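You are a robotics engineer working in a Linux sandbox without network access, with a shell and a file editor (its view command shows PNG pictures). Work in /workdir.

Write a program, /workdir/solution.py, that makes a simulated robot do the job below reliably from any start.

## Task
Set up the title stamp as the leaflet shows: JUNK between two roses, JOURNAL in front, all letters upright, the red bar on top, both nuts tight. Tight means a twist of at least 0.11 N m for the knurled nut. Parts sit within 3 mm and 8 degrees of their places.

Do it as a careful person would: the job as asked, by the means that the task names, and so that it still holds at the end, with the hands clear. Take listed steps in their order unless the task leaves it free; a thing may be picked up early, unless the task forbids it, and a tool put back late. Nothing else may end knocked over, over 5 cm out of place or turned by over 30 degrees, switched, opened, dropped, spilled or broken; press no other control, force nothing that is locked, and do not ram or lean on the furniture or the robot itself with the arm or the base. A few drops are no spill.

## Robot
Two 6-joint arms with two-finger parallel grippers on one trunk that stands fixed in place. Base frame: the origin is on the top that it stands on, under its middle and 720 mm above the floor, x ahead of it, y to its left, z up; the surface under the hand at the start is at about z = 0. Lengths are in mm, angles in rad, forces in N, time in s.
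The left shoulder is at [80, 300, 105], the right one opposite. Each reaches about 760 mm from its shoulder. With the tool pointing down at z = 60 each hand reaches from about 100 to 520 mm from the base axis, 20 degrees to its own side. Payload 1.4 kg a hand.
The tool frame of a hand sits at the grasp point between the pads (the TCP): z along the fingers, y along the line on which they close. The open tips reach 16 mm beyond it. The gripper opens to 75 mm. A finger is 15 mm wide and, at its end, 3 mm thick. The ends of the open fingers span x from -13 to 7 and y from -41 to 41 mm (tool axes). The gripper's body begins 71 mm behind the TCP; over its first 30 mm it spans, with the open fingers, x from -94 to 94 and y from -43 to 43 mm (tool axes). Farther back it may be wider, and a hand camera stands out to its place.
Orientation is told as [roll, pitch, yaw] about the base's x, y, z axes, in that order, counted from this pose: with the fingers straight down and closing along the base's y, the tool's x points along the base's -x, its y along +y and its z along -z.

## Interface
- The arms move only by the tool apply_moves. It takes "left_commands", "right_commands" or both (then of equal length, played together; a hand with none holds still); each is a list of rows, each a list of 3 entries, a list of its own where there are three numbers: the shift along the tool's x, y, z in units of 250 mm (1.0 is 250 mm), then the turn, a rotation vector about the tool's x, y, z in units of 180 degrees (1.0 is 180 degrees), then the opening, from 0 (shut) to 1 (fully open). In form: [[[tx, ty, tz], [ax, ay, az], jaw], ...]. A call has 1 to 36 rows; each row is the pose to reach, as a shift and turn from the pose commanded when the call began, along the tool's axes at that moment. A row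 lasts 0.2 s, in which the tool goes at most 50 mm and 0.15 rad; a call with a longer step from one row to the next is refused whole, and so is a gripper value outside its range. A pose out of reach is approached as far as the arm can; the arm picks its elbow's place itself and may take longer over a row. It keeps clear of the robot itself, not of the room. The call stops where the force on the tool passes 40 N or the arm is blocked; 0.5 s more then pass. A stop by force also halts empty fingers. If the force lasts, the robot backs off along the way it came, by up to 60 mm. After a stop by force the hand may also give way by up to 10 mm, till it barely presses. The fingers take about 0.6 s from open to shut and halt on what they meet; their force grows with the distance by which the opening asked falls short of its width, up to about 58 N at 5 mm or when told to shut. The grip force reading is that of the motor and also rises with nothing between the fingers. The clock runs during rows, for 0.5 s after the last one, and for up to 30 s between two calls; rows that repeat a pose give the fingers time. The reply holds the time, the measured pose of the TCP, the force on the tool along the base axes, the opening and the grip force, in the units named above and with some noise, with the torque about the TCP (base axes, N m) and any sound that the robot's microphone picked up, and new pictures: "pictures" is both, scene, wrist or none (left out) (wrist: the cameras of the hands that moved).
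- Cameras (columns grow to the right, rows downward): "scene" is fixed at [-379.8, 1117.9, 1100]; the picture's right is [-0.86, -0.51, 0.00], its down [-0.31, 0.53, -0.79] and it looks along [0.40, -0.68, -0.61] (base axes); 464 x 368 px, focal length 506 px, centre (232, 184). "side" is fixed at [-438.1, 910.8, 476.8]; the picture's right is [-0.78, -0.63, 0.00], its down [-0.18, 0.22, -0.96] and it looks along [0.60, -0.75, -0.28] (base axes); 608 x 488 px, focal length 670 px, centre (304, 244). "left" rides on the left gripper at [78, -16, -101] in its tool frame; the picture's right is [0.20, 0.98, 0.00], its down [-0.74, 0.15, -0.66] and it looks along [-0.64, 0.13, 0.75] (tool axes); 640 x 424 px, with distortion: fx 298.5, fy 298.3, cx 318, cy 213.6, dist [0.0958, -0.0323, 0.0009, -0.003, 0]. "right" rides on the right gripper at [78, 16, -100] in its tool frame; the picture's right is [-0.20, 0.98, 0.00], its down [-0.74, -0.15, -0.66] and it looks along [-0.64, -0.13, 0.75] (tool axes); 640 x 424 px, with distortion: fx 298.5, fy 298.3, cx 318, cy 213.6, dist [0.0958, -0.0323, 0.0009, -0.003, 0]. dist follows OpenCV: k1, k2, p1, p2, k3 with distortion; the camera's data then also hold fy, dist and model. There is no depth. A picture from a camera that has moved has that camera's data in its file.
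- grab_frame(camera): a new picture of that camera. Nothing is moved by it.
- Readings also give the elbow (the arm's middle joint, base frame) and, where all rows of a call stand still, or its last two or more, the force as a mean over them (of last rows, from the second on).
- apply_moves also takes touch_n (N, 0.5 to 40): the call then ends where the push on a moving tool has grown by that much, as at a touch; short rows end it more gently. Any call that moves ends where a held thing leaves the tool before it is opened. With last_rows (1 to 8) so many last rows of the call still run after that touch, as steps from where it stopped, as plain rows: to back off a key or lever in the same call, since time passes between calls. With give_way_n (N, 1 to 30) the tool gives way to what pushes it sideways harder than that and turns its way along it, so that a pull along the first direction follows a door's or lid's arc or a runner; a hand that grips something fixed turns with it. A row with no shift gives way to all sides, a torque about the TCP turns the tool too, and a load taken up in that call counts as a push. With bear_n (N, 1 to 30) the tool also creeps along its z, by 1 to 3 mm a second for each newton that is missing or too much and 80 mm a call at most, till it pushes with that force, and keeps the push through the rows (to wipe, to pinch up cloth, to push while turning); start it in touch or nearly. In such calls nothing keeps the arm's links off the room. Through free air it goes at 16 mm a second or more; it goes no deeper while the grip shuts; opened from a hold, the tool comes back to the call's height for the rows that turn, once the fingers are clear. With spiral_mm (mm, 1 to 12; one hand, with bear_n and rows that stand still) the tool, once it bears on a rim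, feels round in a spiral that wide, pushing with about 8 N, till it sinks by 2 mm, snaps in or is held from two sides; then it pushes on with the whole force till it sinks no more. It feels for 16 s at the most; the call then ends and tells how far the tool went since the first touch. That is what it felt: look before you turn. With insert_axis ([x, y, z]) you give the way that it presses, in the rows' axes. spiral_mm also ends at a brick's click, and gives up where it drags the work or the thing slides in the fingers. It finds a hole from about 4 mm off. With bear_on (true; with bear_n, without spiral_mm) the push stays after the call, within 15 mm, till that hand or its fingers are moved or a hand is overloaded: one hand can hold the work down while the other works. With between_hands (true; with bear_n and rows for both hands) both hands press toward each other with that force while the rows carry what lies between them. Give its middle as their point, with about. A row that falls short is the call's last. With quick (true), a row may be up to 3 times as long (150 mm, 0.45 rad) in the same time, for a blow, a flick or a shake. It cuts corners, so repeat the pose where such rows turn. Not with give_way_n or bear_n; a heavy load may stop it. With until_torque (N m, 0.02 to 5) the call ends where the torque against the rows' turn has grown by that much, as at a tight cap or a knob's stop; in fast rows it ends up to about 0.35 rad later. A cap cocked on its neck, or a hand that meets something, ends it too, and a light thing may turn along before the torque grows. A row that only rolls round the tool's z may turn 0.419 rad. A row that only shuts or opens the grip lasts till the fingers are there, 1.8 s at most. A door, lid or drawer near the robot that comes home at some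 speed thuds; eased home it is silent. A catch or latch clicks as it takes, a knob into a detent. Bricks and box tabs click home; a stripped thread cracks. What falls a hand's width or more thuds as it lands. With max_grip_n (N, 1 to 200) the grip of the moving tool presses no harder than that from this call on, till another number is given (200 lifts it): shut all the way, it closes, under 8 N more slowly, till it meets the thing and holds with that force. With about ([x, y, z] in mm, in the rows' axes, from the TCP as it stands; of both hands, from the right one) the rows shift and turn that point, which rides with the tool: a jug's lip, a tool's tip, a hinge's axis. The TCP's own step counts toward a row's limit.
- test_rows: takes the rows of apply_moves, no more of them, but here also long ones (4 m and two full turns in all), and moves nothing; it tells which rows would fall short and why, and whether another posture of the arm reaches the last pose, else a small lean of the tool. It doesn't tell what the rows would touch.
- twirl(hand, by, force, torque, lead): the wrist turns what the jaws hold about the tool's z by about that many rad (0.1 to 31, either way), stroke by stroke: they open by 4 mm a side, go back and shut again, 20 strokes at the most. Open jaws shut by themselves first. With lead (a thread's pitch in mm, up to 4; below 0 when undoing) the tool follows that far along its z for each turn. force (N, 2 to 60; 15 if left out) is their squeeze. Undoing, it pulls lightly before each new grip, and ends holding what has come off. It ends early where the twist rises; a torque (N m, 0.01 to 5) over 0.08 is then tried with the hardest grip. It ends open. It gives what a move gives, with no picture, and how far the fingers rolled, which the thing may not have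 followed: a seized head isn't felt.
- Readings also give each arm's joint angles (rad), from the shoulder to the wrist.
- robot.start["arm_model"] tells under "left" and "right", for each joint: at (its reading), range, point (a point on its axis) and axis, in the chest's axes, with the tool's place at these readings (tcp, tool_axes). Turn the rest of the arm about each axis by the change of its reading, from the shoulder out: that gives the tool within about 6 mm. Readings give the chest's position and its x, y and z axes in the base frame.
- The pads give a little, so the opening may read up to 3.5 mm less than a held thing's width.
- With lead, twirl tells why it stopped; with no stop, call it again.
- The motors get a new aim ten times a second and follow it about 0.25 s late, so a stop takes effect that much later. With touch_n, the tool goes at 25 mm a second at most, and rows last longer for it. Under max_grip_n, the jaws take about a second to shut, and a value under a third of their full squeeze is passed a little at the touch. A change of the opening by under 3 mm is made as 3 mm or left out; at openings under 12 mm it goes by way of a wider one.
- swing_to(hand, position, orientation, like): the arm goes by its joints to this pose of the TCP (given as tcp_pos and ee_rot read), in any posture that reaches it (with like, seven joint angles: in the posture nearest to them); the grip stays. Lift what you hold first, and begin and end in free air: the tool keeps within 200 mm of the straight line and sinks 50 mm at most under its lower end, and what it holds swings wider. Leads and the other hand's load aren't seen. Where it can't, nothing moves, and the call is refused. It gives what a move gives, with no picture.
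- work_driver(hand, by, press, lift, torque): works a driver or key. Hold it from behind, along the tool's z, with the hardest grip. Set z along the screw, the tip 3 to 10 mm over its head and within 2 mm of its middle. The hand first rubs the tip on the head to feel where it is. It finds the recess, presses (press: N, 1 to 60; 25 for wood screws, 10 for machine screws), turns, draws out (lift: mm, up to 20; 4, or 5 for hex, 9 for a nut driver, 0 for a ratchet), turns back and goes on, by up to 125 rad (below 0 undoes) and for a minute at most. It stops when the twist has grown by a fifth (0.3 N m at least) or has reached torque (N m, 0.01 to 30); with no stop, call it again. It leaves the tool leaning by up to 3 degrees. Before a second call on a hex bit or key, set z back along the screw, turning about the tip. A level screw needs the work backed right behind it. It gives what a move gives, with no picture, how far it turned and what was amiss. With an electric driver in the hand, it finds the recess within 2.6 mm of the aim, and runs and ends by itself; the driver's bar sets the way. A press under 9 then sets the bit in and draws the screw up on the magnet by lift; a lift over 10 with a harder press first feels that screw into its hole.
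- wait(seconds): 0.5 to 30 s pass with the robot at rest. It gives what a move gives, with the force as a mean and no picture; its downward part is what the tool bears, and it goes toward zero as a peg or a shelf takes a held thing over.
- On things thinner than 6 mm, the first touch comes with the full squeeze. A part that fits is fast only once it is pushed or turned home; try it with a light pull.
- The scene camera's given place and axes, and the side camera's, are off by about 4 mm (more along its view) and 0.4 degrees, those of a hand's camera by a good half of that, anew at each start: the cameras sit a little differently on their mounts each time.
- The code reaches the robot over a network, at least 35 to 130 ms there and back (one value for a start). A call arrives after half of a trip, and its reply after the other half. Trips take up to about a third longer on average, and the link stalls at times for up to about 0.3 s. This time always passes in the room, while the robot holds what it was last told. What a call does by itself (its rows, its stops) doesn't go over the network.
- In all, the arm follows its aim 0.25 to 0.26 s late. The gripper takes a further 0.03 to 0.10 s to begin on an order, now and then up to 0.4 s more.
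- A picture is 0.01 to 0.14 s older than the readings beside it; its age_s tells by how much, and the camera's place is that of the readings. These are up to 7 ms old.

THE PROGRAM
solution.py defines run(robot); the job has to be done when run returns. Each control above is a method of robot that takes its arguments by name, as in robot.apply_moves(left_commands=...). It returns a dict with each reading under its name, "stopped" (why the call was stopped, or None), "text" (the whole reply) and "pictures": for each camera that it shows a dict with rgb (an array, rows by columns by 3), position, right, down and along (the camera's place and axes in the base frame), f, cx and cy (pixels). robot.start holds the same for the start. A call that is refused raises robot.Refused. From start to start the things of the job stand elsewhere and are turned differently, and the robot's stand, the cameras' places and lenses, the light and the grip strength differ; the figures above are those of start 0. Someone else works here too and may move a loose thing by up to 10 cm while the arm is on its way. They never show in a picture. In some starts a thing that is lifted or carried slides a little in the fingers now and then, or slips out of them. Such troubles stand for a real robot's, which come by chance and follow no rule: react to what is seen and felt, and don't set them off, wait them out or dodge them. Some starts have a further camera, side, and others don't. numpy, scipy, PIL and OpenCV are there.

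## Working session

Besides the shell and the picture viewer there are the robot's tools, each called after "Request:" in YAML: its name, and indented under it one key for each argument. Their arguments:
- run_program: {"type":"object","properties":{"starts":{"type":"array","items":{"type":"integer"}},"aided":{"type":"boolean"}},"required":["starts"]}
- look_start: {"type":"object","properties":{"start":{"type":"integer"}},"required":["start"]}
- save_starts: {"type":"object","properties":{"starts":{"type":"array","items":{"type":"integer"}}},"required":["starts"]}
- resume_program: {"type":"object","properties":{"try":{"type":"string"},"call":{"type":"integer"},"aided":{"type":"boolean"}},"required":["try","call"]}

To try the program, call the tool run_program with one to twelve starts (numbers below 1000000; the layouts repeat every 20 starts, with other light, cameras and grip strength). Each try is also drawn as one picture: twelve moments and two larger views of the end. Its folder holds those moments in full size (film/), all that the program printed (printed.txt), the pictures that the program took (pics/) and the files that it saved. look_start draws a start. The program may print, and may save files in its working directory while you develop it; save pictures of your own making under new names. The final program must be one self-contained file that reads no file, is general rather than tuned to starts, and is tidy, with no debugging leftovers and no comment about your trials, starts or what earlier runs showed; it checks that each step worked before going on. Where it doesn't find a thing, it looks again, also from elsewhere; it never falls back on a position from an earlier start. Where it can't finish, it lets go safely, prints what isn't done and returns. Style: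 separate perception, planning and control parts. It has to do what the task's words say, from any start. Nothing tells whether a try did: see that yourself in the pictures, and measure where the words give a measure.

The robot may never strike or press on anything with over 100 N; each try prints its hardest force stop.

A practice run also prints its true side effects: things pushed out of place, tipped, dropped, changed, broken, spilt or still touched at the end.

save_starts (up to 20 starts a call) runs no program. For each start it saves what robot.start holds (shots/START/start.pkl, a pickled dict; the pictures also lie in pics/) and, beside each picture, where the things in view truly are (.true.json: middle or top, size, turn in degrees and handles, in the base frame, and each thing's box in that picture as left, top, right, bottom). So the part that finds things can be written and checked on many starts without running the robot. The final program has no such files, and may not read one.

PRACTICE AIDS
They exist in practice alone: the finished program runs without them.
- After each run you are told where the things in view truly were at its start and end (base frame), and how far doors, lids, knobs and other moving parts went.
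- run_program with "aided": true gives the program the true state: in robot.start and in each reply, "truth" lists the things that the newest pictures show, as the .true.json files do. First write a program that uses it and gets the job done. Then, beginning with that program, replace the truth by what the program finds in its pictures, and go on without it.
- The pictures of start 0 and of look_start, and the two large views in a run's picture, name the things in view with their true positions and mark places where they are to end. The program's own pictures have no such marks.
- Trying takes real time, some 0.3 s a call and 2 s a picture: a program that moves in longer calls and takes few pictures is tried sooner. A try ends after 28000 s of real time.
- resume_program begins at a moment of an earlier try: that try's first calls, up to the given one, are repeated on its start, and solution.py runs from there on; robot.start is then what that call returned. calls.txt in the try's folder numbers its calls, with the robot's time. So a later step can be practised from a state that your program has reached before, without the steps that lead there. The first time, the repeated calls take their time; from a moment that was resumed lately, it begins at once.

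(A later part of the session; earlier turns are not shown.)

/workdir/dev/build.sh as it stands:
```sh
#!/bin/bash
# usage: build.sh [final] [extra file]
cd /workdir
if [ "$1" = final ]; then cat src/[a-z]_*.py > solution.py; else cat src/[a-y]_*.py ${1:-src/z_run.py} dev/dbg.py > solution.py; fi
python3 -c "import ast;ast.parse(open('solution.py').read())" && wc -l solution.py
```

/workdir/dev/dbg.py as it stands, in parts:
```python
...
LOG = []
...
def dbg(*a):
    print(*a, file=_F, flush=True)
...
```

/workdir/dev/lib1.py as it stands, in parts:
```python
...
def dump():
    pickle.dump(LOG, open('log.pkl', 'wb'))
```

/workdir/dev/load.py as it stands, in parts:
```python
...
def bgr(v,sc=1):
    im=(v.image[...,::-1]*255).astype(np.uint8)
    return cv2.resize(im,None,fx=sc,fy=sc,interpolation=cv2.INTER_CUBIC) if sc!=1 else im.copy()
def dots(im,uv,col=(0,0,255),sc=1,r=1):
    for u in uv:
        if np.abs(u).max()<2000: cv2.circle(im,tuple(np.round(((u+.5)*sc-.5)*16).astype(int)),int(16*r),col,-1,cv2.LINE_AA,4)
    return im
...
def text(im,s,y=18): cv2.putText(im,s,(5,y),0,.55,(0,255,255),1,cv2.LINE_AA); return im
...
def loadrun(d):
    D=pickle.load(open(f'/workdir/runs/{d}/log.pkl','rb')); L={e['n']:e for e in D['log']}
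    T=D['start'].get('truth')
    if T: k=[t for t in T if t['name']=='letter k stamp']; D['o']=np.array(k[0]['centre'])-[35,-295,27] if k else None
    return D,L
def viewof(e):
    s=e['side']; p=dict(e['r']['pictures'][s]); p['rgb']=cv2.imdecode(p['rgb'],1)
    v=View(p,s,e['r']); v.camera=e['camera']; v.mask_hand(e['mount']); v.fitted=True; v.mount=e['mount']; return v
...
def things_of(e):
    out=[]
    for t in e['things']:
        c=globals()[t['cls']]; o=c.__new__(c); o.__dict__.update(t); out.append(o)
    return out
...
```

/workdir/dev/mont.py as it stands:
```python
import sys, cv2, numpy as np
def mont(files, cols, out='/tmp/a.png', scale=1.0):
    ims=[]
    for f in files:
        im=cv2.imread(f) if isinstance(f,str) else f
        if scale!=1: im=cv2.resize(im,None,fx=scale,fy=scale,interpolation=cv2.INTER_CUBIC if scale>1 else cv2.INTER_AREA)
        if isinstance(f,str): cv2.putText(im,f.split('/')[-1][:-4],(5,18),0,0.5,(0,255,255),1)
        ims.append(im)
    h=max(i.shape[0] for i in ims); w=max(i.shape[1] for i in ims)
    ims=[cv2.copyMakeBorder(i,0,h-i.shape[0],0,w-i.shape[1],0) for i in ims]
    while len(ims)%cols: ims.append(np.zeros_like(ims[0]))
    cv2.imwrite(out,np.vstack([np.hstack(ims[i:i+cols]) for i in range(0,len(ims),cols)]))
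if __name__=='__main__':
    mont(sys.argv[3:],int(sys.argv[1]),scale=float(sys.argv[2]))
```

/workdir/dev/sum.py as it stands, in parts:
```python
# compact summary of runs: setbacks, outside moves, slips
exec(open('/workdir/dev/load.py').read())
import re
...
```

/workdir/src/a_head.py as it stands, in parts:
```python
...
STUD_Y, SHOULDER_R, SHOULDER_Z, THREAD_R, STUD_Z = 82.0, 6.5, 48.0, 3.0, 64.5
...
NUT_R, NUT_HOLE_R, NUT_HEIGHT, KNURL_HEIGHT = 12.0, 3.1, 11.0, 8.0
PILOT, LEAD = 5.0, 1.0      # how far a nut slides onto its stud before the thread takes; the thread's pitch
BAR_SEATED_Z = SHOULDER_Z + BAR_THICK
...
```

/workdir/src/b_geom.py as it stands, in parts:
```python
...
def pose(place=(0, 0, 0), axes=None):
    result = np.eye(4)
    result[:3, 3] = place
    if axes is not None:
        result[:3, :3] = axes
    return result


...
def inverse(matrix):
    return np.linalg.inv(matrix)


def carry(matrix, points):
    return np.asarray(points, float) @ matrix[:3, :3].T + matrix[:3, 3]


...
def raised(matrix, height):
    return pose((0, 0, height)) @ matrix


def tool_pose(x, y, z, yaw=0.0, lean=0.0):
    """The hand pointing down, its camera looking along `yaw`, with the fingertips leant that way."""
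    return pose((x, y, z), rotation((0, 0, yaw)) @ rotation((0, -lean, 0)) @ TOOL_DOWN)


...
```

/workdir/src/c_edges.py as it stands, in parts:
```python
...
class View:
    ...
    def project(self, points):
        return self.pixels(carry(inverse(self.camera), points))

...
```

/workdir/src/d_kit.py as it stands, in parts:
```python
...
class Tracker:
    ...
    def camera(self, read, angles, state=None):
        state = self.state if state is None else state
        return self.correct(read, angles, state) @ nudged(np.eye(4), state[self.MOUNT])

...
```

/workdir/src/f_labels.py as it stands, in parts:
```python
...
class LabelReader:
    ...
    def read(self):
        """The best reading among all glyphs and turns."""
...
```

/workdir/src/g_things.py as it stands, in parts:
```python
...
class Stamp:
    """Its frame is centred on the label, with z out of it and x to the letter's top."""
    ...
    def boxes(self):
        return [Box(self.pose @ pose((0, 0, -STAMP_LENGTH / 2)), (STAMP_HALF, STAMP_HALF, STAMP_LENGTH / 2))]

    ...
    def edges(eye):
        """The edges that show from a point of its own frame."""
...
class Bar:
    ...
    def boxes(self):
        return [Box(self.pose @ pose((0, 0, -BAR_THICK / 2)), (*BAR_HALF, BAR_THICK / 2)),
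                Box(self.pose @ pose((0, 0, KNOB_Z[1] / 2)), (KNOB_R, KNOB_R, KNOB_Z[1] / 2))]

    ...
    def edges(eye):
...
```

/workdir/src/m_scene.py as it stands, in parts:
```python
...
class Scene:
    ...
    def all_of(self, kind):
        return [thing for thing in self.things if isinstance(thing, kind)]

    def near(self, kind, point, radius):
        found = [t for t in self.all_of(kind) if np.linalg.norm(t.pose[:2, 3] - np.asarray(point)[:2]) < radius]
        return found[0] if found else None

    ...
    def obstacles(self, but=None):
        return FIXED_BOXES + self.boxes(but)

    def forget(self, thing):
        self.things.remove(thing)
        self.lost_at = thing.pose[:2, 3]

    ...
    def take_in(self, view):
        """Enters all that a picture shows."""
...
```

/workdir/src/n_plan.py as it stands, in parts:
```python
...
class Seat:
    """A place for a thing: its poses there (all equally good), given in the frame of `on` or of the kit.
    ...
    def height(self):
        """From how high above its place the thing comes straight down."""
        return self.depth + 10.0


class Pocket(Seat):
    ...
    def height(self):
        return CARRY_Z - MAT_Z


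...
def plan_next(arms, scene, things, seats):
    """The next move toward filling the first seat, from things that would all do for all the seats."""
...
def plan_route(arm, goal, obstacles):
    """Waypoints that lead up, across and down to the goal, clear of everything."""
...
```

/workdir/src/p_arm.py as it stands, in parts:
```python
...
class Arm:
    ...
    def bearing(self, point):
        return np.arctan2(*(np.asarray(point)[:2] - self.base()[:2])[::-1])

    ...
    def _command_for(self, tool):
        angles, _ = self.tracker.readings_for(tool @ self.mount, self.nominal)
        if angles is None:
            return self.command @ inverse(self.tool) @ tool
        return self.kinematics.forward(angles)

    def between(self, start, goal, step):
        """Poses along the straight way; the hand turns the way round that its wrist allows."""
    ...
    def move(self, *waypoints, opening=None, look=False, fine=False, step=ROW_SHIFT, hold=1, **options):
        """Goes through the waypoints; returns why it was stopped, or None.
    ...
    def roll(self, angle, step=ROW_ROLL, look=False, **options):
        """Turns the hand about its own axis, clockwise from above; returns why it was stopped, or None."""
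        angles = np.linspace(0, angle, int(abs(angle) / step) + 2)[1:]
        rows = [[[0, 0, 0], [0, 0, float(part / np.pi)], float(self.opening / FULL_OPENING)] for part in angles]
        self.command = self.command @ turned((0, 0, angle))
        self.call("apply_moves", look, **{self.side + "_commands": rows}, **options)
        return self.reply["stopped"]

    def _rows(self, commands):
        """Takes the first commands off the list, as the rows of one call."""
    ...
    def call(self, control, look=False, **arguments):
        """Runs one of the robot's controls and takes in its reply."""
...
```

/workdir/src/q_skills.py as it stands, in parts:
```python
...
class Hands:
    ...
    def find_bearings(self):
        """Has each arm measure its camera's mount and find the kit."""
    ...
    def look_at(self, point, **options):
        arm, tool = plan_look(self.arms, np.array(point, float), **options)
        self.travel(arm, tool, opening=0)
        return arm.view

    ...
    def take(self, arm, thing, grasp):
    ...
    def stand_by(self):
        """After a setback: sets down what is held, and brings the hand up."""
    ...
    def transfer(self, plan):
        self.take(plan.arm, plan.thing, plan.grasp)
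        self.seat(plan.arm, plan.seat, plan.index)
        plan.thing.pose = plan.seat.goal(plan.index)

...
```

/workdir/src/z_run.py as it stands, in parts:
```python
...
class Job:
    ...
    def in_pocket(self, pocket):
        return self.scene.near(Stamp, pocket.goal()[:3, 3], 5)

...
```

```bash
cd /workdir; cat > /tmp/a8.py <<'E'
exec(open('/workdir/dev/load.py').read())
ims=[]; rng=np.random.default_rng(3)
for s in (5,7,9,10,11,16,17):
    D,L=loadrun(f'014_start{s}')
    E=[e for e in L.values() if e.get('camera') is not None and e['load'] and 'stamp' in e['load'] and 95<e['tool'][2,3]<110 and abs(e['tool'][1,3])<70]
    for e in rng.choice(E,3,replace=False):
        v=viewof(e); h=[t for t in things_of(e) if t.held][0]; c=v.project(carry(h.pose,(0,0,-18))).astype(int)
        im=bgr(v,4); ed=Stamp.edges(carry(inverse(h.pose),v.camera[:3,3])); 
        if len(ims)%3==0: dots(im,v.project(carry(h.pose,ed[:,:3])),(0,255,0),4)
        ims.append(text(im[4*(c[1]-52):4*(c[1]+48),4*(c[0]-28):4*(c[0]+28)].copy(),f'{s} {e["n"]}'))
mont(ims,7,scale=0.85)
E
python3 /tmp/a8.py
```

```text
(no output)
```

View /tmp/a.png

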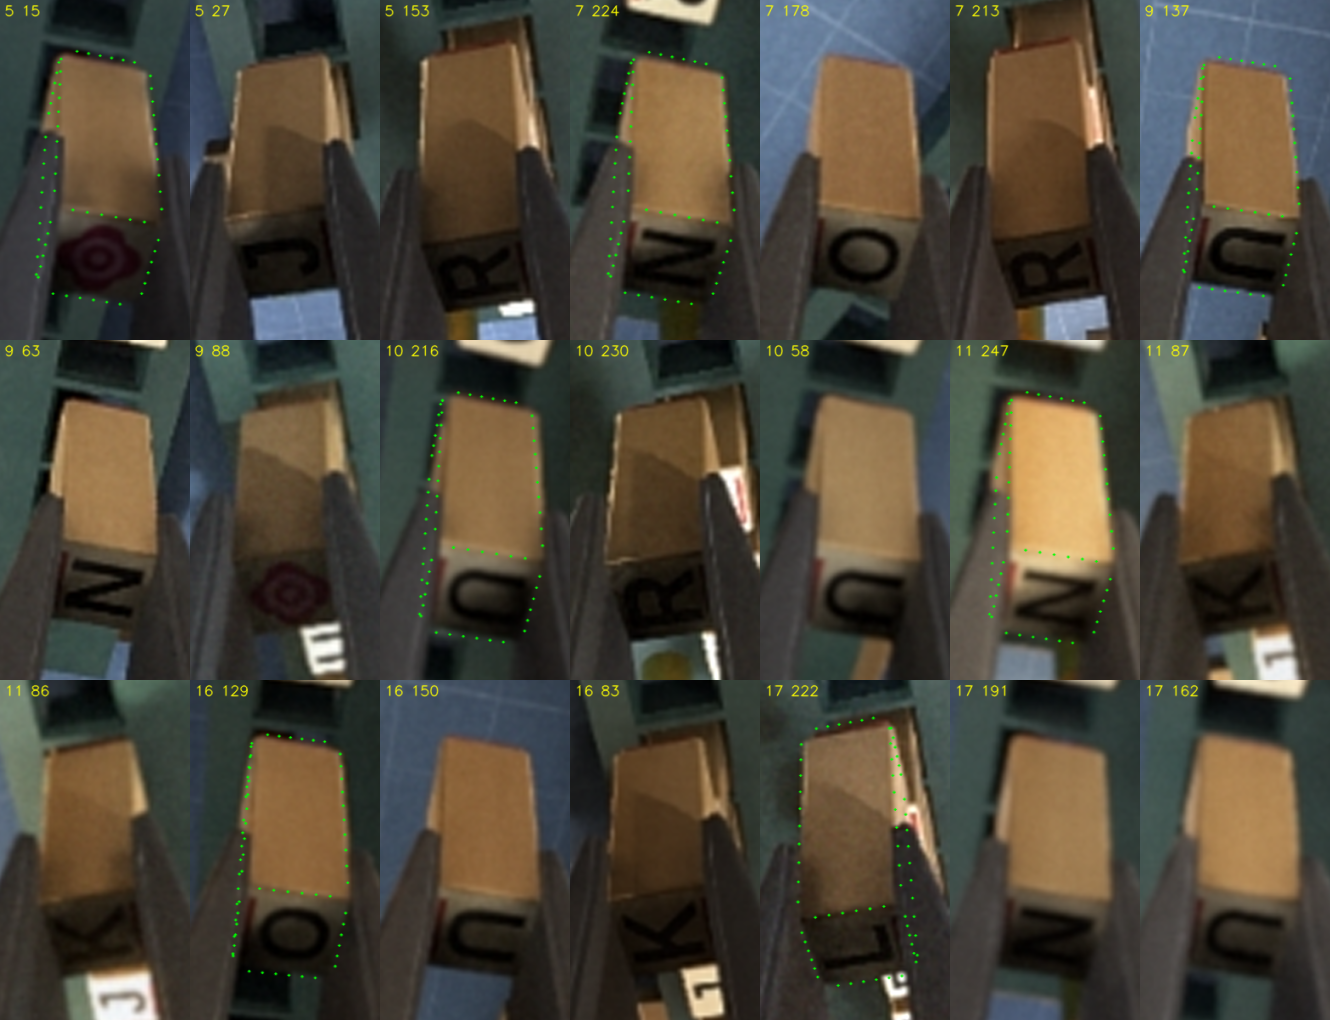

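```bash
cd /workdir; cat > exp/drop.py <<'E'
exec(open('/workdir/src/z_run.py').read())
def run(robot):
    rng = np.random.default_rng(int(abs(robot.start['left_tcp_pos'][0] * 1000 + robot.start['right_tcp_pos'][2] * 37)))
    job = Job(robot); H = job.hands; scene = job.scene
    H.find_bearings()
    for point in job.SURVEY[::-1]:
        scene.take_in(H.look_at(point))
    def drop(plan):
        arm, thing = plan.arm, plan.thing
        H.take(arm, thing, plan.grasp)
        goal = raised(plan.seat.goal(plan.index), plan.seat.height()) @ inverse(arm.grip)
        route = plan_route(arm, goal, scene.obstacles(but=thing))
        if len(route) > 1 and np.linalg.norm(route[0][:2, 3] - arm.tool[:2, 3]) < 3: arm.move(route[0]); route = route[1:]
        way = arm.between(arm.tool, route[0], rng.choice([12, 25, 42])); k = int(rng.uniform(0, 1) ** 1.3 * len(way))
        if k > 8: arm.move(way[k - 6]); way = way[k - 5:]; k = 5
        cmds = [arm._command_for(t) for t in way[:k + 3]]
        cmds += cmds[-1:] * 3
        rows = arm._rows(cmds)
        for r in rows[k:]: r[2] = (thing.WIDTH + rng.choice([3, 8])) / 75
        arm.opening = thing.WIDTH + 8
        arm.load = None; scene.forget(thing)
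        arm.call('apply_moves', True, **{arm.side + '_commands': rows})
        p = way[min(k + 1, len(way) - 1)][:2, 3]
        dbg('DROP', thing, p)
        for turn in (0, 1.0, -1.0):
            H.look_at(p, height=120, turn=turn); LOG[-1]['drop'] = (str(thing), p)
    steps = [(Stamp, p) for p in job.pockets] + [(Bar, None), (Nut, STUD_Y), (Nut, -STUD_Y)]
    for kind, what in steps:
        try:
            if kind is Stamp:
                seated = [job.in_pocket(o) for o in job.pockets]
                things = [s for s in scene.all_of(Stamp) if s.glyph == what.glyph and s not in seated]; seat = what
            elif kind is Bar:
                things = scene.all_of(Bar); seat = Seat(pose((0, 0, BAR_SEATED_Z)), 2, STUD_Z - SHOULDER_Z, 0.5, scene.holder)
            else:
                things = sorted(scene.all_of(Nut), key=lambda n: abs(n.pose[1, 3] - what))[:1]
                seat = Seat(pose((0, what, STUD_Z - PILOT + NUT_HEIGHT)), 12, PILOT, 0.4, scene.holder)
            plan = plan_next(H.arms, scene, things[:1], [seat])
            if plan is None: continue
            if kind is not Stamp or rng.uniform() < 0.55: drop(plan)
            else: H.transfer(plan)
        except Setback:
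            H.stand_by()
E
dev/build.sh exp/drop.py
```

```text
1798 solution.py
```

Request:
run_program:
  starts: [0,1,2,3,4,6,18,19]
  aided: true

```text
start 0: the program ran to its end; ended at 481 s after 257 calls; force stops 0; side effects: none; picture: runs/016_start0/film.png
truly, at the start (base frame, mm): rose stamp middle [310.0, 325.0, 27.0], turned -90.0 degrees; letter j stamp middle [250.0, 325.0, 27.0], turned -90.0 degrees; letter u stamp middle [250.0, -265.0, 27.0], turned 0.0 degrees; letter n stamp middle [250.0, 225.0, 27.0], turned 0.0 degrees; letter k stamp middle [310.0, -265.0, 27.0], turned -90.0 degrees; rose stamp middle [250.0, -165.0, 27.0], turned -180.0 degrees; letter j stamp middle [250.0, -215.0, 27.0], turned -90.0 degrees; letter o stamp middle [250.0, 275.0, 27.0], turned -90.0 degrees; letter u stamp middle [310.0, 175.0, 27.0], turned -180.0 degrees; letter r stamp middle [310.0, -115.0, 27.0], turned -90.0 degrees; letter n stamp middle [310.0, 275.0, 27.0], turned 0.0 degrees; letter a stamp middle [250.0, 175.0, 27.0], turned -90.0 degrees; letter l stamp middle [310.0, -165.0, 27.0], turned -90.0 degrees; pressure bar middle [385.0, 30.0, 31.0], turned -90.0 degrees; knurled nut middle [380.0, 186.0, 12.0], turned -90.0 degrees; knurled nut middle [380.0, -126.0, 12.0], turned -90.0 degrees
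truly, at the end (base frame, mm): rose stamp middle [296.0, -18.0, 27.0], turned -180.0 degrees; letter j stamp middle [247.0, 338.0, 22.0], turned 160.0 degrees; letter u stamp middle [296.0, 39.0, 27.0], turned -90.0 degrees; letter n stamp middle [250.0, 225.0, 27.0], turned 0.0 degrees; letter k stamp middle [205.0, 0.0, 27.0], turned -89.0 degrees; rose stamp middle [296.0, 77.0, 27.0], turned -90.0 degrees; letter j stamp middle [285.0, 2.0, 29.0], turned 178.0 degrees; letter o stamp middle [250.0, 292.0, 22.0], turned -178.0 degrees; letter u stamp middle [254.0, 49.0, 27.0], turned -90.0 degrees; letter r stamp middle [254.0, 30.0, 27.0], turned -90.0 degrees; letter n stamp middle [144.0, 30.0, 7.0], turned -123.0 degrees; letter a stamp middle [254.0, -8.0, 27.0], turned -90.0 degrees; letter l stamp middle [234.0, -84.0, 13.0], turned -91.0 degrees; pressure bar middle [351.0, 28.0, 23.0], turned -90.0 degrees; knurled nut middle [327.0, 148.0, 12.0], turned -91.0 degrees; knurled nut middle [379.0, -113.0, 12.0], turned -77.0 degrees

start 1: the program ran to its end; ended at 373 s after 187 calls; force stops 0; side effects: none; picture: runs/016_start1/film.png
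truly, at the start (base frame, mm): rose stamp middle [310.0, 325.0, 27.0], turned -90.0 degrees; letter j stamp middle [250.0, 325.0, 27.0], turned -90.0 degrees; letter u stamp middle [250.0, -265.0, 27.0], turned 0.0 degrees; letter n stamp middle [250.0, 225.0, 27.0], turned 0.0 degrees; letter k stamp middle [310.0, -265.0, 27.0], turned -90.0 degrees; rose stamp middle [250.0, -165.0, 27.0], turned -180.0 degrees; letter j stamp middle [250.0, -215.0, 27.0], turned -90.0 degrees; letter o stamp middle [250.0, 275.0, 27.0], turned -90.0 degrees; letter u stamp middle [310.0, 175.0, 27.0], turned -180.0 degrees; letter r stamp middle [310.0, -115.0, 27.0], turned -90.0 degrees; letter n stamp middle [310.0, 275.0, 27.0], turned 0.0 degrees; letter a stamp middle [250.0, 175.0, 27.0], turned -90.0 degrees; letter l stamp middle [310.0, -165.0, 27.0], turned -90.0 degrees; pressure bar middle [385.0, 30.0, 31.0], turned -90.0 degrees; knurled nut middle [380.0, 186.0, 12.0], turned -90.0 degrees; knurled nut middle [380.0, -126.0, 12.0], turned -90.0 degrees
truly, at the end (base frame, mm): rose stamp middle [310.0, 325.0, 27.0], turned -90.0 degrees; letter j stamp middle [254.0, 87.0, 27.0], turned -90.0 degrees; letter u stamp middle [254.0, 49.0, 27.0], turned -91.0 degrees; letter n stamp middle [233.0, 223.0, 21.0], turned -180.0 degrees; letter k stamp middle [296.0, 1.0, 27.0], turned -90.0 degrees; rose stamp middle [321.0, 50.0, 25.0], turned -67.0 degrees; letter j stamp middle [296.0, 58.0, 27.0], turned -90.0 degrees; letter o stamp middle [283.0, 265.0, 13.0], turned 0.0 degrees; letter u stamp middle [310.0, 175.0, 27.0], turned 180.0 degrees; letter r stamp middle [254.0, 30.0, 27.0], turned -90.0 degrees; letter n stamp middle [290.0, 199.0, 20.0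], turned -180.0 degrees; letter a stamp middle [254.0, -8.0, 27.0], turned -90.0 degrees; letter l stamp middle [254.0, -27.0, 27.0], turned -89.0 degrees; pressure bar middle [384.0, 28.0, 31.0], turned -92.0 degrees; knurled nut middle [381.0, 185.0, 12.0], turned -99.0 degrees; knurled nut middle [328.0, -92.0, 16.0], turned -79.0 degrees

start 2: the program ran to its end; ended at 340 s after 164 calls; force stops 0; side effects: none; picture: runs/016_start2/film.png
truly, at the start (base frame, mm): rose stamp middle [310.0, 275.0, 27.0], turned -90.0 degrees; letter j stamp middle [250.0, 275.0, 27.0], turned -90.0 degrees; letter u stamp middle [250.0, -315.0, 27.0], turned 0.0 degrees; letter n stamp middle [250.0, 175.0, 27.0], turned 0.0 degrees; letter k stamp middle [310.0, -315.0, 27.0], turned -90.0 degrees; rose stamp middle [250.0, -215.0, 27.0], turned -180.0 degrees; letter j stamp middle [250.0, -265.0, 27.0], turned -90.0 degrees; letter o stamp middle [250.0, 225.0, 27.0], turned -90.0 degrees; letter u stamp middle [310.0, 125.0, 27.0], turned -180.0 degrees; letter r stamp middle [310.0, -165.0, 27.0], turned -90.0 degrees; letter n stamp middle [310.0, 225.0, 27.0], turned 0.0 degrees; letter a stamp middle [250.0, 125.0, 27.0], turned -90.0 degrees; letter l stamp middle [310.0, -215.0, 27.0], turned -90.0 degrees; pressure bar middle [385.0, -20.0, 31.0], turned -90.0 degrees; knurled nut middle [372.0, 118.0, 12.0], turned -57.0 degrees; knurled nut middle [380.0, -176.0, 12.0], turned -90.0 degrees
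truly, at the end (base frame, mm): rose stamp middle [355.0, -60.0, 13.0], turned -177.0 degrees; letter j stamp middle [220.0, 156.0, 13.0], turned 7.0 degrees; letter u stamp middle [254.0, -61.0, 29.0], turned -82.0 degrees; letter n stamp middle [246.0, 161.0, 22.0], turned 0.0 degrees; letter k stamp middle [343.0, -336.0, 13.0], turned 180.0 degrees; rose stamp middle [287.0, -30.0, 29.0], turned 140.0 degrees; letter j stamp middle [296.0, -191.0, 22.0], turned 2.0 degrees; letter o stamp middle [249.0, 18.0, 27.0], turned -89.0 degrees; letter u stamp middle [199.0, 9.0, 27.0], turned -90.0 degrees; letter r stamp middle [278.0, -147.0, 13.0], turned 3.0 degrees; letter n stamp middle [278.0, 191.0, 13.0], turned -166.0 degrees; letter a stamp middle [279.0, 123.0, 13.0], turned 3.0 degrees; letter l stamp middle [250.0, -77.0, 27.0], turned -89.0 degrees; pressure bar middle [383.0, -17.0, 31.0], turned -88.0 degrees; knurled nut middle [312.0, 91.0, 12.0], turned -51.0 degrees; knurled nut middle [377.0, -175.0, 12.0], turned -90.0 degrees

start 3: the program ran to its end; ended at 374 s after 197 calls; force stops 0; side effects: none; picture: runs/016_start3/film.png
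truly, at the start (base frame, mm): rose stamp middle [310.0, 225.0, 27.0], turned -90.0 degrees; letter j stamp middle [250.0, 225.0, 27.0], turned -90.0 degrees; letter u stamp middle [250.0, -365.0, 27.0], turned 0.0 degrees; letter n stamp middle [250.0, 125.0, 27.0], turned 0.0 degrees; letter k stamp middle [310.0, -365.0, 27.0], turned -90.0 degrees; rose stamp middle [250.0, -265.0, 27.0], turned -180.0 degrees; letter j stamp middle [250.0, -315.0, 27.0], turned -90.0 degrees; letter o stamp middle [250.0, 175.0, 27.0], turned -90.0 degrees; letter u stamp middle [310.0, 75.0, 27.0], turned -180.0 degrees; letter r stamp middle [310.0, -215.0, 27.0], turned -90.0 degrees; letter n stamp middle [310.0, 175.0, 27.0], turned 0.0 degrees; letter a stamp middle [250.0, 75.0, 27.0], turned -90.0 degrees; letter l stamp middle [310.0, -265.0, 27.0], turned -90.0 degrees; pressure bar middle [385.0, -70.0, 31.0], turned -90.0 degrees; knurled nut middle [380.0, 86.0, 12.0], turned -90.0 degrees; knurled nut middle [380.0, -226.0, 12.0], turned -90.0 degrees
truly, at the end (base frame, mm): rose stamp middle [310.0, 225.0, 27.0], turned -90.0 degrees; letter j stamp middle [254.0, -13.0, 27.0], turned -90.0 degrees; letter u stamp middle [250.0, -365.0, 27.0], turned -1.0 degrees; letter n stamp middle [190.0, 31.0, 13.0], turned -46.0 degrees; letter k stamp middle [296.0, -99.0, 27.0], turned -89.0 degrees; rose stamp middle [301.0, -241.0, 22.0], turned -108.0 degrees; letter j stamp middle [296.0, -42.0, 27.0], turned -90.0 degrees; letter o stamp middle [254.0, -32.0, 27.0], turned -90.0 degrees; letter u stamp middle [254.0, -51.0, 27.0], turned -90.0 degrees; letter r stamp middle [335.0, -223.0, 19.0], turned 0.0 degrees; letter n stamp middle [296.0, -79.0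, 27.0], turned -90.0 degrees; letter a stamp middle [260.0, -82.0, 29.0], turned 159.0 degrees; letter l stamp middle [309.0, -266.0, 27.0], turned -90.0 degrees; pressure bar middle [352.0, -72.0, 20.0], turned -89.0 degrees; knurled nut middle [377.0, 80.0, 12.0], turned -92.0 degrees; knurled nut middle [389.0, -229.0, 12.0], turned -124.0 degrees

start 4: the program ran to its end; ended at 341 s after 168 calls; force stops 0; side effects: none; picture: runs/016_start4/film.png
truly, at the start (base frame, mm): rose stamp middle [310.0, 275.0, 27.0], turned -90.0 degrees; letter j stamp middle [250.0, 275.0, 27.0], turned -90.0 degrees; letter u stamp middle [250.0, -315.0, 27.0], turned 0.0 degrees; letter n stamp middle [250.0, 175.0, 27.0], turned 0.0 degrees; letter k stamp middle [310.0, -315.0, 27.0], turned -90.0 degrees; rose stamp middle [250.0, -215.0, 27.0], turned -180.0 degrees; letter j stamp middle [250.0, -265.0, 27.0], turned -90.0 degrees; letter o stamp middle [250.0, 225.0, 27.0], turned -90.0 degrees; letter u stamp middle [310.0, 125.0, 27.0], turned -180.0 degrees; letter r stamp middle [310.0, -165.0, 27.0], turned -90.0 degrees; letter n stamp middle [310.0, 225.0, 27.0], turned 0.0 degrees; letter a stamp middle [250.0, 125.0, 27.0], turned -90.0 degrees; letter l stamp middle [310.0, -215.0, 27.0], turned -90.0 degrees; pressure bar middle [385.0, -20.0, 31.0], turned -90.0 degrees; knurled nut middle [383.0, 122.0, 12.0], turned 96.0 degrees; knurled nut middle [380.0, -176.0, 12.0], turned -90.0 degrees
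truly, at the end (base frame, mm): rose stamp middle [296.0, -67.0, 27.0], turned 179.0 degrees; letter j stamp middle [243.0, 285.0, 22.0], turned 1.0 degrees; letter u stamp middle [205.0, 7.0, 13.0], turned 3.0 degrees; letter n stamp middle [249.0, 166.0, 22.0], turned -4.0 degrees; letter k stamp middle [310.0, -315.0, 27.0], turned -89.0 degrees; rose stamp middle [241.0, -137.0, 13.0], turned 104.0 degrees; letter j stamp middle [296.0, 9.0, 27.0], turned -90.0 degrees; letter o stamp middle [254.0, 18.0, 27.0], turned -90.0 degrees; letter u stamp middle [310.0, 125.0, 27.0], turned -180.0 degrees; letter r stamp middle [254.0, -20.0, 27.0], turned -90.0 degrees; letter n stamp middle [296.0, -30.0, 27.0], turned -90.0 degrees; letter a stamp middle [247.0, 52.0, 29.0], turned 66.0 degrees; letter l stamp middle [278.0, -178.0, 13.0], turned -2.0 degrees; pressure bar middle [347.0, -18.0, 23.0], turned -90.0 degrees; knurled nut middle [370.0, 114.0, 12.0], turned 93.0 degrees; knurled nut middle [409.0, -102.0, 12.0], turned -95.0 degrees

start 6: the program ran to its end; ended at 435 s after 208 calls; force stops 0; side effects: none; picture: runs/016_start6/film.png
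truly, at the start (base frame, mm): rose stamp middle [310.0, 175.0, 27.0], turned -90.0 degrees; letter j stamp middle [250.0, 175.0, 27.0], turned -90.0 degrees; letter u stamp middle [250.0, -415.0, 27.0], turned 0.0 degrees; letter n stamp middle [250.0, 75.0, 27.0], turned 0.0 degrees; letter k stamp middle [310.0, -415.0, 27.0], turned -90.0 degrees; rose stamp middle [250.0, -315.0, 27.0], turned -180.0 degrees; letter j stamp middle [250.0, -365.0, 27.0], turned -90.0 degrees; letter o stamp middle [250.0, 125.0, 27.0], turned -90.0 degrees; letter u stamp middle [310.0, 25.0, 27.0], turned -180.0 degrees; letter r stamp middle [310.0, -265.0, 27.0], turned -90.0 degrees; letter n stamp middle [310.0, 125.0, 27.0], turned 0.0 degrees; letter a stamp middle [250.0, 25.0, 27.0], turned -90.0 degrees; letter l stamp middle [310.0, -315.0, 27.0], turned -90.0 degrees; pressure bar middle [385.0, -120.0, 31.0], turned -90.0 degrees; knurled nut middle [360.0, 19.0, 12.0], turned -15.0 degrees; knurled nut middle [380.0, -276.0, 12.0], turned -90.0 degrees
truly, at the end (base frame, mm): rose stamp middle [221.0, 65.0, 18.0], turned -180.0 degrees; letter j stamp middle [281.0, 7.0, 16.0], turned -18.0 degrees; letter u stamp middle [207.0, -7.0, 27.0], turned -7.0 degrees; letter n stamp middle [205.0, -115.0, 27.0], turned -91.0 degrees; letter k stamp middle [241.0, -234.0, 13.0], turned -1.0 degrees; rose stamp middle [296.0, -73.0, 27.0], turned -180.0 degrees; letter j stamp middle [355.0, -110.0, 13.0], turned -93.0 degrees; letter o stamp middle [202.0, 30.0, 13.0], turned -126.0 degrees; letter u stamp middle [310.0, 25.0, 27.0], turned 180.0 degrees; letter r stamp middle [254.0, -120.0, 27.0], turned -90.0 degrees; letter n stamp middle [310.0, 125.0,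 27.0], turned 0.0 degrees; letter a stamp middle [262.0, -82.0, 29.0], turned -18.0 degrees; letter l stamp middle [254.0, -177.0, 27.0], turned -89.0 degrees; pressure bar middle [349.0, -130.0, 24.0], turned -94.0 degrees; knurled nut middle [340.0, 9.0, 12.0], turned -27.0 degrees; knurled nut middle [323.0, -236.0, 12.0], turned -74.0 degrees

start 18: the program ran to its end; ended at 419 s after 215 calls; force stops 0; side effects: none; picture: runs/016_start18/film.png
truly, at the start (base frame, mm): rose stamp middle [310.0, 275.0, 27.0], turned -90.0 degrees; letter j stamp middle [250.0, 275.0, 27.0], turned -90.0 degrees; letter u stamp middle [250.0, -315.0, 27.0], turned 0.0 degrees; letter n stamp middle [250.0, 175.0, 27.0], turned 0.0 degrees; letter k stamp middle [310.0, -315.0, 27.0], turned -90.0 degrees; rose stamp middle [250.0, -215.0, 27.0], turned -180.0 degrees; letter j stamp middle [250.0, -265.0, 27.0], turned -90.0 degrees; letter o stamp middle [250.0, 225.0, 27.0], turned -90.0 degrees; letter u stamp middle [310.0, 125.0, 27.0], turned -180.0 degrees; letter r stamp middle [310.0, -165.0, 27.0], turned -90.0 degrees; letter n stamp middle [310.0, 225.0, 27.0], turned 0.0 degrees; letter a stamp middle [250.0, 125.0, 27.0], turned -90.0 degrees; letter l stamp middle [310.0, -215.0, 27.0], turned -90.0 degrees; pressure bar middle [403.0, -37.0, 29.0], turned 62.0 degrees; knurled nut middle [390.0, 146.0, 12.0], turned -28.0 degrees; knurled nut middle [380.0, -176.0, 12.0], turned -90.0 degrees
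truly, at the end (base frame, mm): rose stamp middle [314.0, 296.0, 20.0], turned 90.0 degrees; letter j stamp middle [252.0, 190.0, 28.0], turned -90.0 degrees; letter u stamp middle [282.0, -182.0, 13.0], turned 179.0 degrees; letter k stamp middle [389.0, -52.0, 13.0], turned -90.0 degrees; rose stamp middle [296.0, 28.0, 27.0], turned -90.0 degrees; letter j stamp middle [296.0, -29.0, 27.0], turned -180.0 degrees; letter o stamp middle [254.0, 18.0, 27.0], turned -89.0 degrees; letter u stamp middle [276.0, 142.0, 13.0], turned 179.0 degrees; letter r stamp middle [255.0, -20.0, 27.0], turned -90.0 degrees; letter n stamp middle [297.0, -48.0, 27.0], turned -90.0 degrees; letter a stamp middle [249.0, 83.0, 25.0], turned -90.0 degrees; letter l stamp middle [255.0, -77.0, 27.0], turned -90.0 degrees; pressure bar middle [342.0, -29.0, 27.0], turned 87.0 degrees; knurled nut middle [348.0, 119.0, 12.0], turned -38.0 degrees; knurled nut middle [355.0, -153.0, 12.0], turned -74.0 degrees; letter s stamp middle [250.0, -165.0, 27.0], turned -90.0 degrees

start 19: the program ran to its end; ended at 387 s after 214 calls; force stops 0; side effects: none; picture: runs/016_start19/film.png
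truly, at the start (base frame, mm): rose stamp middle [310.0, 275.0, 27.0], turned -90.0 degrees; letter j stamp middle [250.0, 275.0, 27.0], turned -90.0 degrees; letter u stamp middle [250.0, -315.0, 27.0], turned 0.0 degrees; letter n stamp middle [250.0, 175.0, 27.0], turned 0.0 degrees; letter k stamp middle [310.0, -315.0, 27.0], turned -90.0 degrees; rose stamp middle [250.0, -215.0, 27.0], turned -180.0 degrees; letter j stamp middle [250.0, -265.0, 27.0], turned -90.0 degrees; letter o stamp middle [250.0, 225.0, 27.0], turned -90.0 degrees; letter u stamp middle [310.0, 125.0, 27.0], turned -180.0 degrees; letter r stamp middle [310.0, -165.0, 27.0], turned -90.0 degrees; letter n stamp middle [310.0, 225.0, 27.0], turned 0.0 degrees; letter a stamp middle [250.0, 125.0, 27.0], turned -90.0 degrees; letter l stamp middle [310.0, -215.0, 27.0], turned -90.0 degrees; pressure bar middle [385.0, -20.0, 31.0], turned -90.0 degrees; knurled nut middle [370.0, 148.0, 12.0], turned -104.0 degrees; knurled nut middle [361.0, -158.0, 12.0], turned -2.0 degrees
truly, at the end (base frame, mm): rose stamp middle [296.0, -68.0, 27.0], turned 178.0 degrees; letter j stamp middle [200.0, 217.0, 13.0], turned -180.0 degrees; letter u stamp middle [214.0, 11.0, 27.0], turned -11.0 degrees; letter n stamp middle [254.0, -39.0, 27.0], turned -89.0 degrees; letter k stamp middle [296.0, -49.0, 27.0], turned -90.0 degrees; rose stamp middle [296.0, 27.0, 27.0], turned -180.0 degrees; letter j stamp middle [296.0, 8.0, 27.0], turned -89.0 degrees; letter o stamp middle [283.0, 183.0, 22.0], turned -91.0 degrees; letter u stamp middle [310.0, 125.0, 27.0], turned -180.0 degrees; letter r stamp middle [293.0, -109.0, 43.0], turned -90.0 degrees; letter n stamp middle [296.0, -29.0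, 27.0], turned -90.0 degrees; letter a stamp middle [254.0, -58.0, 27.0], turned -90.0 degrees; letter l stamp middle [303.0, -197.0, 36.0], turned -90.0 degrees; pressure bar middle [387.0, -18.0, 31.0], turned -88.0 degrees; knurled nut middle [362.0, 133.0, 12.0], turned -101.0 degrees; knurled nut middle [361.0, -158.0, 12.0], turned -2.0 degrees
```

```bash
cd /workdir; cat > /tmp/a9.py <<'E'
exec(open('/workdir/dev/load.py').read())
cases=[]
for s in (0,1,2,3,4,6,18,19):
    D,L=loadrun(f'016_start{s}'); E=[e for e in L.values() if 'drop' in e]; groups={}
    for e in E: groups.setdefault((e['drop'][0],tuple(e['drop'][1])),[]).append(e)
    for (name,p),G in groups.items():
        key={'rose stamp':'rose'}.get(name,'letter '+name[-1].lower() if name.startswith('stamp') else name)
        T=[t for e in G for t in e['r']['truth'] if key in t['name']]
        old=[np.array(t['centre']) for t in D['start']['truth'] if key in t['name']]
        known=[t.boxes()[0].middle[:3,3] for t in things_of(G[0]) if str(t)==name]
        T=[t for t in T if all(np.linalg.norm(t['centre']-D['o']-k)>6 for k in known)]
        if not T: print('none',s,name); continue
        t=min(T[::-1],key=lambda t:np.linalg.norm((t['centre']-D['o'])[:2]-p))
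        cases.append(dict(s=s,name=name,p=np.array(p),E=G,c=t['centre']-D['o'],tilt=t['tilt'],yaw=t['yaw']))
pickle.dump(cases,open('/tmp/drops.pkl','wb'))
ims=[]
for i,c in enumerate(cases):
    if 'stamp' in c['name']:
        v=viewof(c['E'][0]); u=v.project(c['c']).astype(int); im=cv2.copyMakeBorder(bgr(v),200,200,200,200,0)[u[1]+200-42:u[1]+200+42,u[0]+200-42:u[0]+200+42]
        ims.append(text(cv2.resize(im,(150,150),interpolation=cv2.INTER_CUBIC),f"{i} {c['name'][-1]} {c['tilt']} {np.linalg.norm(c['c'][:2]-c['p']):.0f}"))
    else: print(i,c['name'],c['c'],c['tilt'],end='; ')
mont(ims,10)
E
python3 /tmp/a9.py
```

```text
Traceback (most recent call last):
  File "/tmp/a9.py", line 20, in <module>
    ims.append(text(cv2.resize(im,(150,150),interpolation=cv2.INTER_CUBIC),f"{i} {c['name'][-1]} {c['tilt']} {np.linalg.norm(c['c'][:2]-c['p']):.0f}"))
                    ~~~~~~~~~~^^^^^^^^^^^^^^^^^^^^^^^^^^^^^^^^^^^^^^^^^^^^
cv2.error: OpenCV(4.12.0) /io/opencv/modules/imgproc/src/resize.cpp:4208: error: (-215:Assertion failed) !ssize.empty() in function 'resize'
```

```bash
cd /workdir; python3 - <<'E'
s=open('/tmp/a9.py').read()
s=s.replace("        cases.append(","        if np.linalg.norm((t['centre']-D['o'])[:2]-p)>150: print('far',s,name); continue\n        cases.append(")
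s=s.replace("u=v.project(c['c']).astype(int);","u=np.clip(v.project(c['c']),-100,(700,500)).astype(int);")
open('/tmp/a9.py','w').write(s)
E
python3 /tmp/a9.py
```

```text
5 pressure bar [76. -2. 23.] 0; 6 knurled nut [ 52. 118.  12.] 0; 7 knurled nut [ 104. -143.   12.] 0; 12 pressure bar [109.  -2.  31.] 0; 13 knurled nut [106. 155.  12.] 0; 14 knurled nut [  53. -122.   16.] 30; 24 pressure bar [112.   2.  31.] 0; 25 knurled nut [ 41. 110.  12.] 0; 31 pressure bar [77. -2. 20.] 102; 32 knurled nut [102. 150.  12.] 0; 33 knurled nut [ 114. -159.   12.] 180; 41 pressure bar [72.  2. 23.] 0; 42 knurled nut [ 95. 134.  12.] 0; 51 pressure bar [ 74. -10.  24.] 127; 52 knurled nut [ 65. 129.  12.] 0; 53 knurled nut [  48. -116.   12.] 0; 60 pressure bar [67. -9. 27.] 14; 61 knurled nut [ 73. 139.  12.] 0; 62 knurled nut [  80. -133.   12.] 0; 68 pressure bar [112.   2.  31.] 0; 69 knurled nut [ 87. 153.  12.] 0; 
```

View /tmp/a.png

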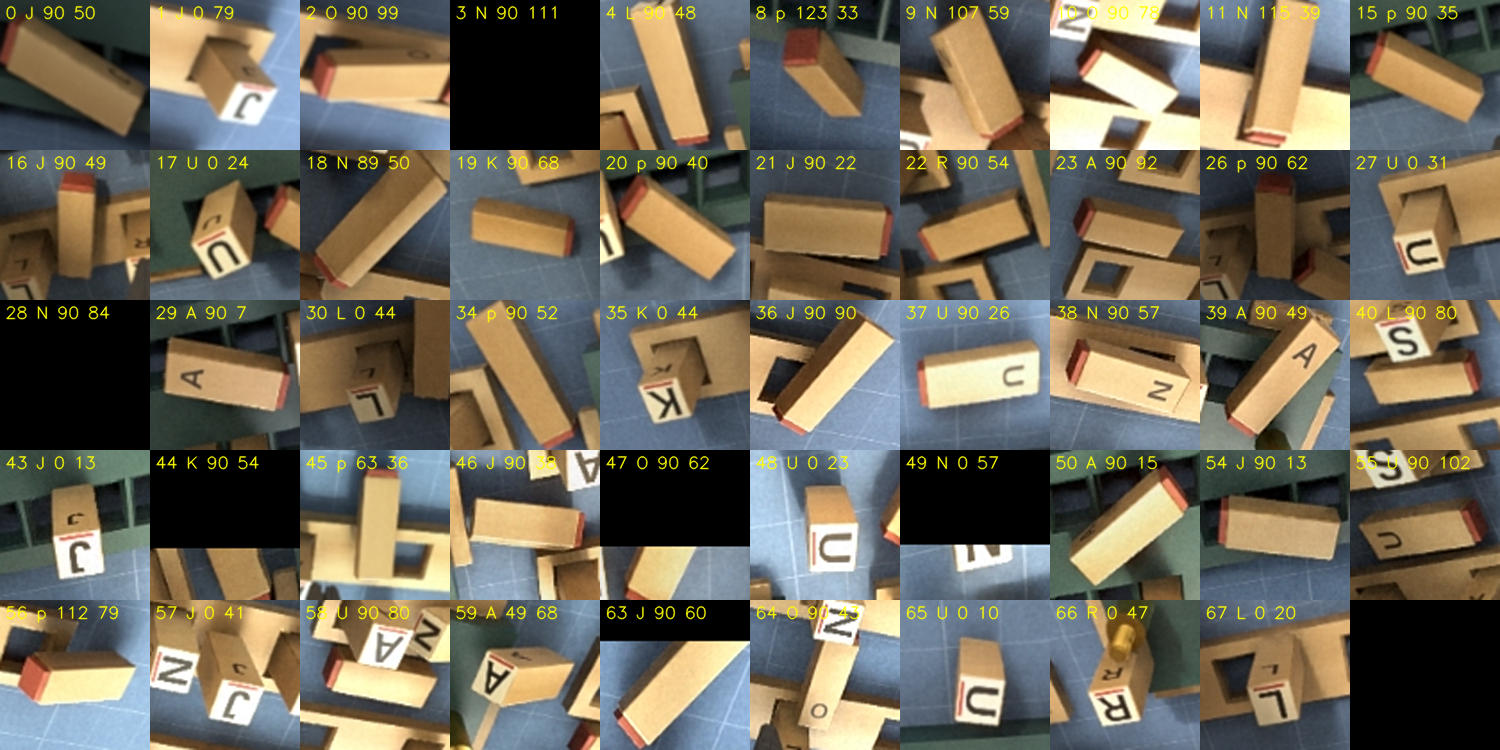

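```bash
cd /workdir; cat > /tmp/b1.py <<'E'
exec(open('/workdir/dev/load.py').read())
cases=pickle.load(open('/tmp/drops.pkl','rb')); ims=[]
def crop(e,c,h,size):
    v=viewof(e); u=np.clip(v.project(c),0,(640,424)).astype(int); im=cv2.copyMakeBorder(bgr(v),200,200,200,200,0)[u[1]+200-h:u[1]+200+h,u[0]+200-h:u[0]+200+h]
    return cv2.resize(im,(size,size),interpolation=cv2.INTER_CUBIC)
rows=[np.hstack([text(crop(e,cases[i]['c'],26,160),str(i)) for i in I for e in cases[i]['E']]) for I in ((14,33,25),)]
D,L=loadrun('014_start15'); c=np.array([51,101,15.]); E=[e for n,e in L.items() if n>243 and e.get('camera') is not None and (lambda u:30<u[0]<610 and 20<u[1]<200)(viewof(e).project(c))]
rows.append(np.hstack([text(crop(e,c,26,160),str(e['n'])) for e in (E[::len(E)//9])[:9]]))
rows.append(np.hstack([text(crop(cases[i]['E'][k],cases[i]['c'],150,360),str(i)) for i,k in ((31,0),(31,1),(51,0),(60,0))]))
cv2.imwrite('/tmp/a.png',np.vstack(rows))
E
python3 /tmp/b1.py
```

```text
(no output)
```

View /tmp/a.png

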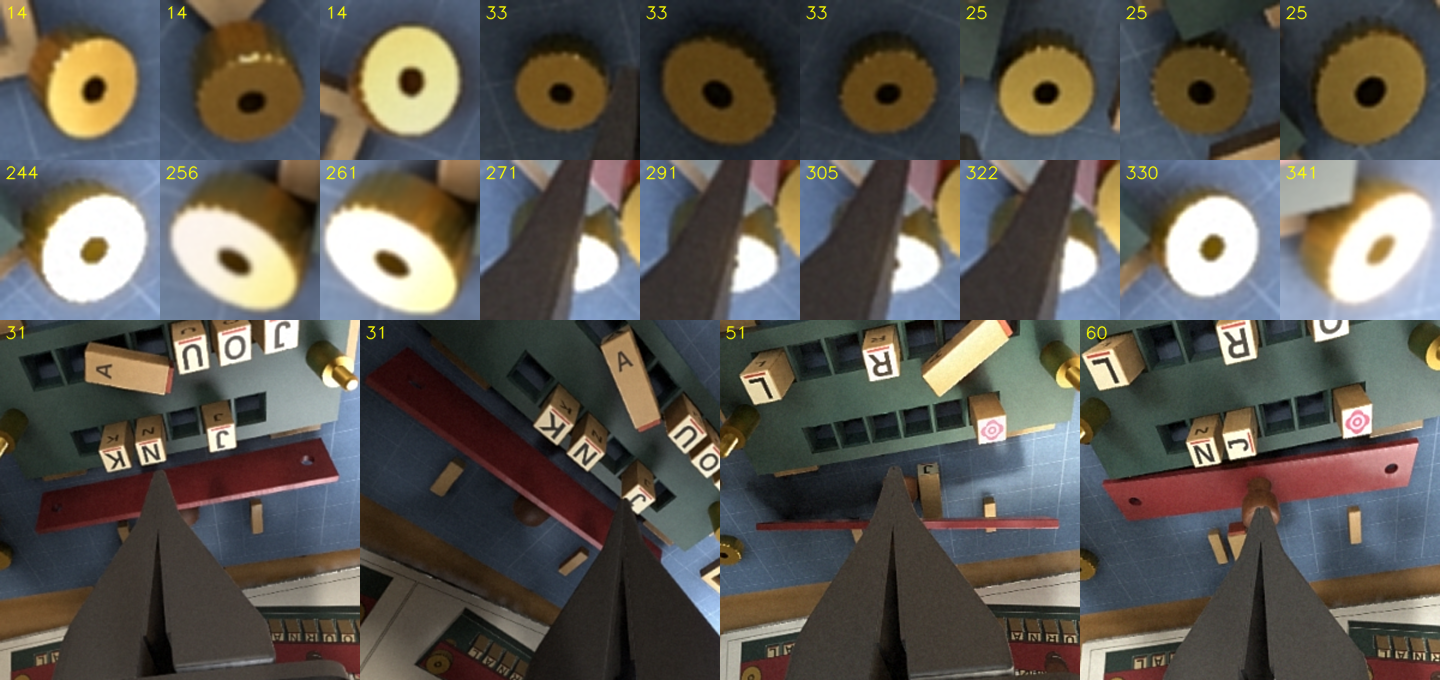

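```bash
cd /workdir; cat > /tmp/b2.py <<'E'
exec(open('/workdir/dev/load.py').read())
def crop(e,c,h,size):
    v=viewof(e); u=np.clip(v.project(c),0,(640,424)).astype(int); im=cv2.copyMakeBorder(bgr(v),200,200,200,200,0)[u[1]+200-h:u[1]+200+h,u[0]+200-h:u[0]+200+h]
    return (255*(cv2.resize(im,(size,size),interpolation=cv2.INTER_CUBIC)/255)**0.65).astype(np.uint8)
ims=[]
D,L=loadrun('014_start15'); c=np.array([51,101,15.])
for n in (256,341): ims.append(text(crop(L[n],c,36,360),'flipped %d'%n))
for n in (240,): ims.append(text(crop(L[n],np.array([124,176,12.]),40,360),'upright %d'%n))
e=L[330]; ims.append(text(crop(L[322],np.array([0,82,60.]),45,360),'stud'))
mont(ims,4)
print([t for t in D['start']['truth'] if 'nut' in t['name']])
E
python3 /tmp/b2.py; ls start0/pics
```

```text
[{'name': 'knurled nut', 'centre': [399.0, 156.0, 12.0], 'size': [24.0, 24.0, 11.0], 'yaw': 3.0, 'tilt': 0, 'foot_top_z': [6.0, 17.0]}, {'name': 'knurled nut', 'centre': [380.0, -176.0, 12.0], 'size': [24.0, 24.0, 11.0], 'yaw': -90.0, 'tilt': 0, 'foot_top_z': [6.0, 17.0]}]
000_left.json
000_left.png
000_right.json
000_right.png
000_scene.json
000_scene.png
000_side.json
000_side.png
```

View /tmp/a.png

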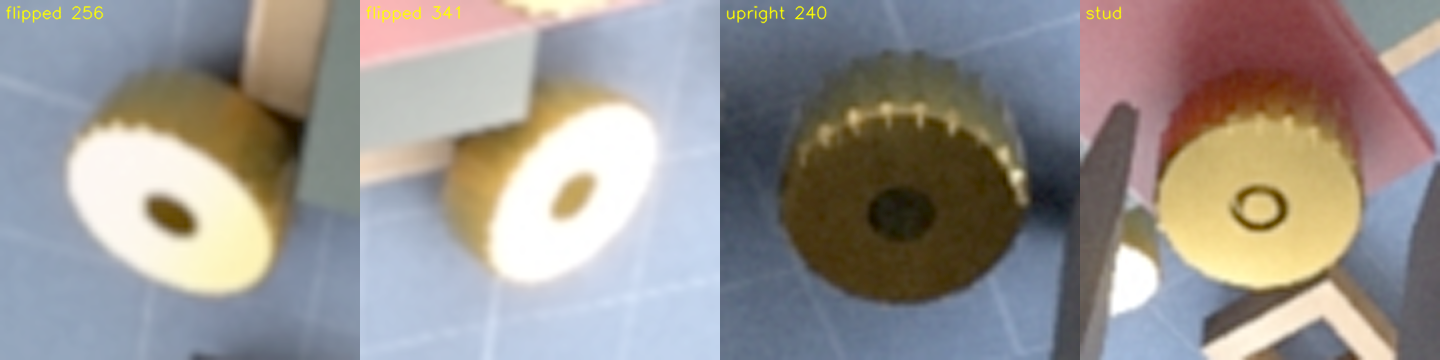

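```bash
cd /workdir; (echo "REPLAY=('016_start3',197)"; cat exp/drop.py; cat <<'E'
    for p in ((114, -159),):
        scene.take_in(H.look_at(p))
    nut = scene.near(Nut, (114, -159), 10)
    seat = Seat(pose((0, -STUD_Y, STUD_Z - PILOT + NUT_HEIGHT)), 12, PILOT, 0.4, scene.holder)
    H.transfer(plan_next(H.arms, scene, [nut], [seat]))
    arm = H.busy
    for k in range(5):
        arm.move(tool_pose(*seat.goal()[:2, 3], 77.5 - 0.5 * k, arm.bearing((0, -82)) + 1.55), fine=True, look=True)
        arm.move(tool_pose(*seat.goal()[:2, 3], 77.5 - 0.5 * k, arm.bearing((0, -82)) + 1.55), fine=True, look=True)
        print([(t['centre'], t['yaw'], t['tilt']) for t in arm.reply['truth'] if 'nut' in t['name'] and t['centre'][2] > 40])
        arm.move(opening=0, max_grip_n=15); arm.roll(3.1, step=0.3, bear_n=3); arm.move(opening=34); arm.roll(-3.1, look=True)
E
) > exp/flip.py; dev/build.sh exp/flip.py; tail -2 runs/016_start3/calls.txt
```

```text
1810 solution.py
196 369.8 s apply_moves
197 373.9 s apply_moves
```

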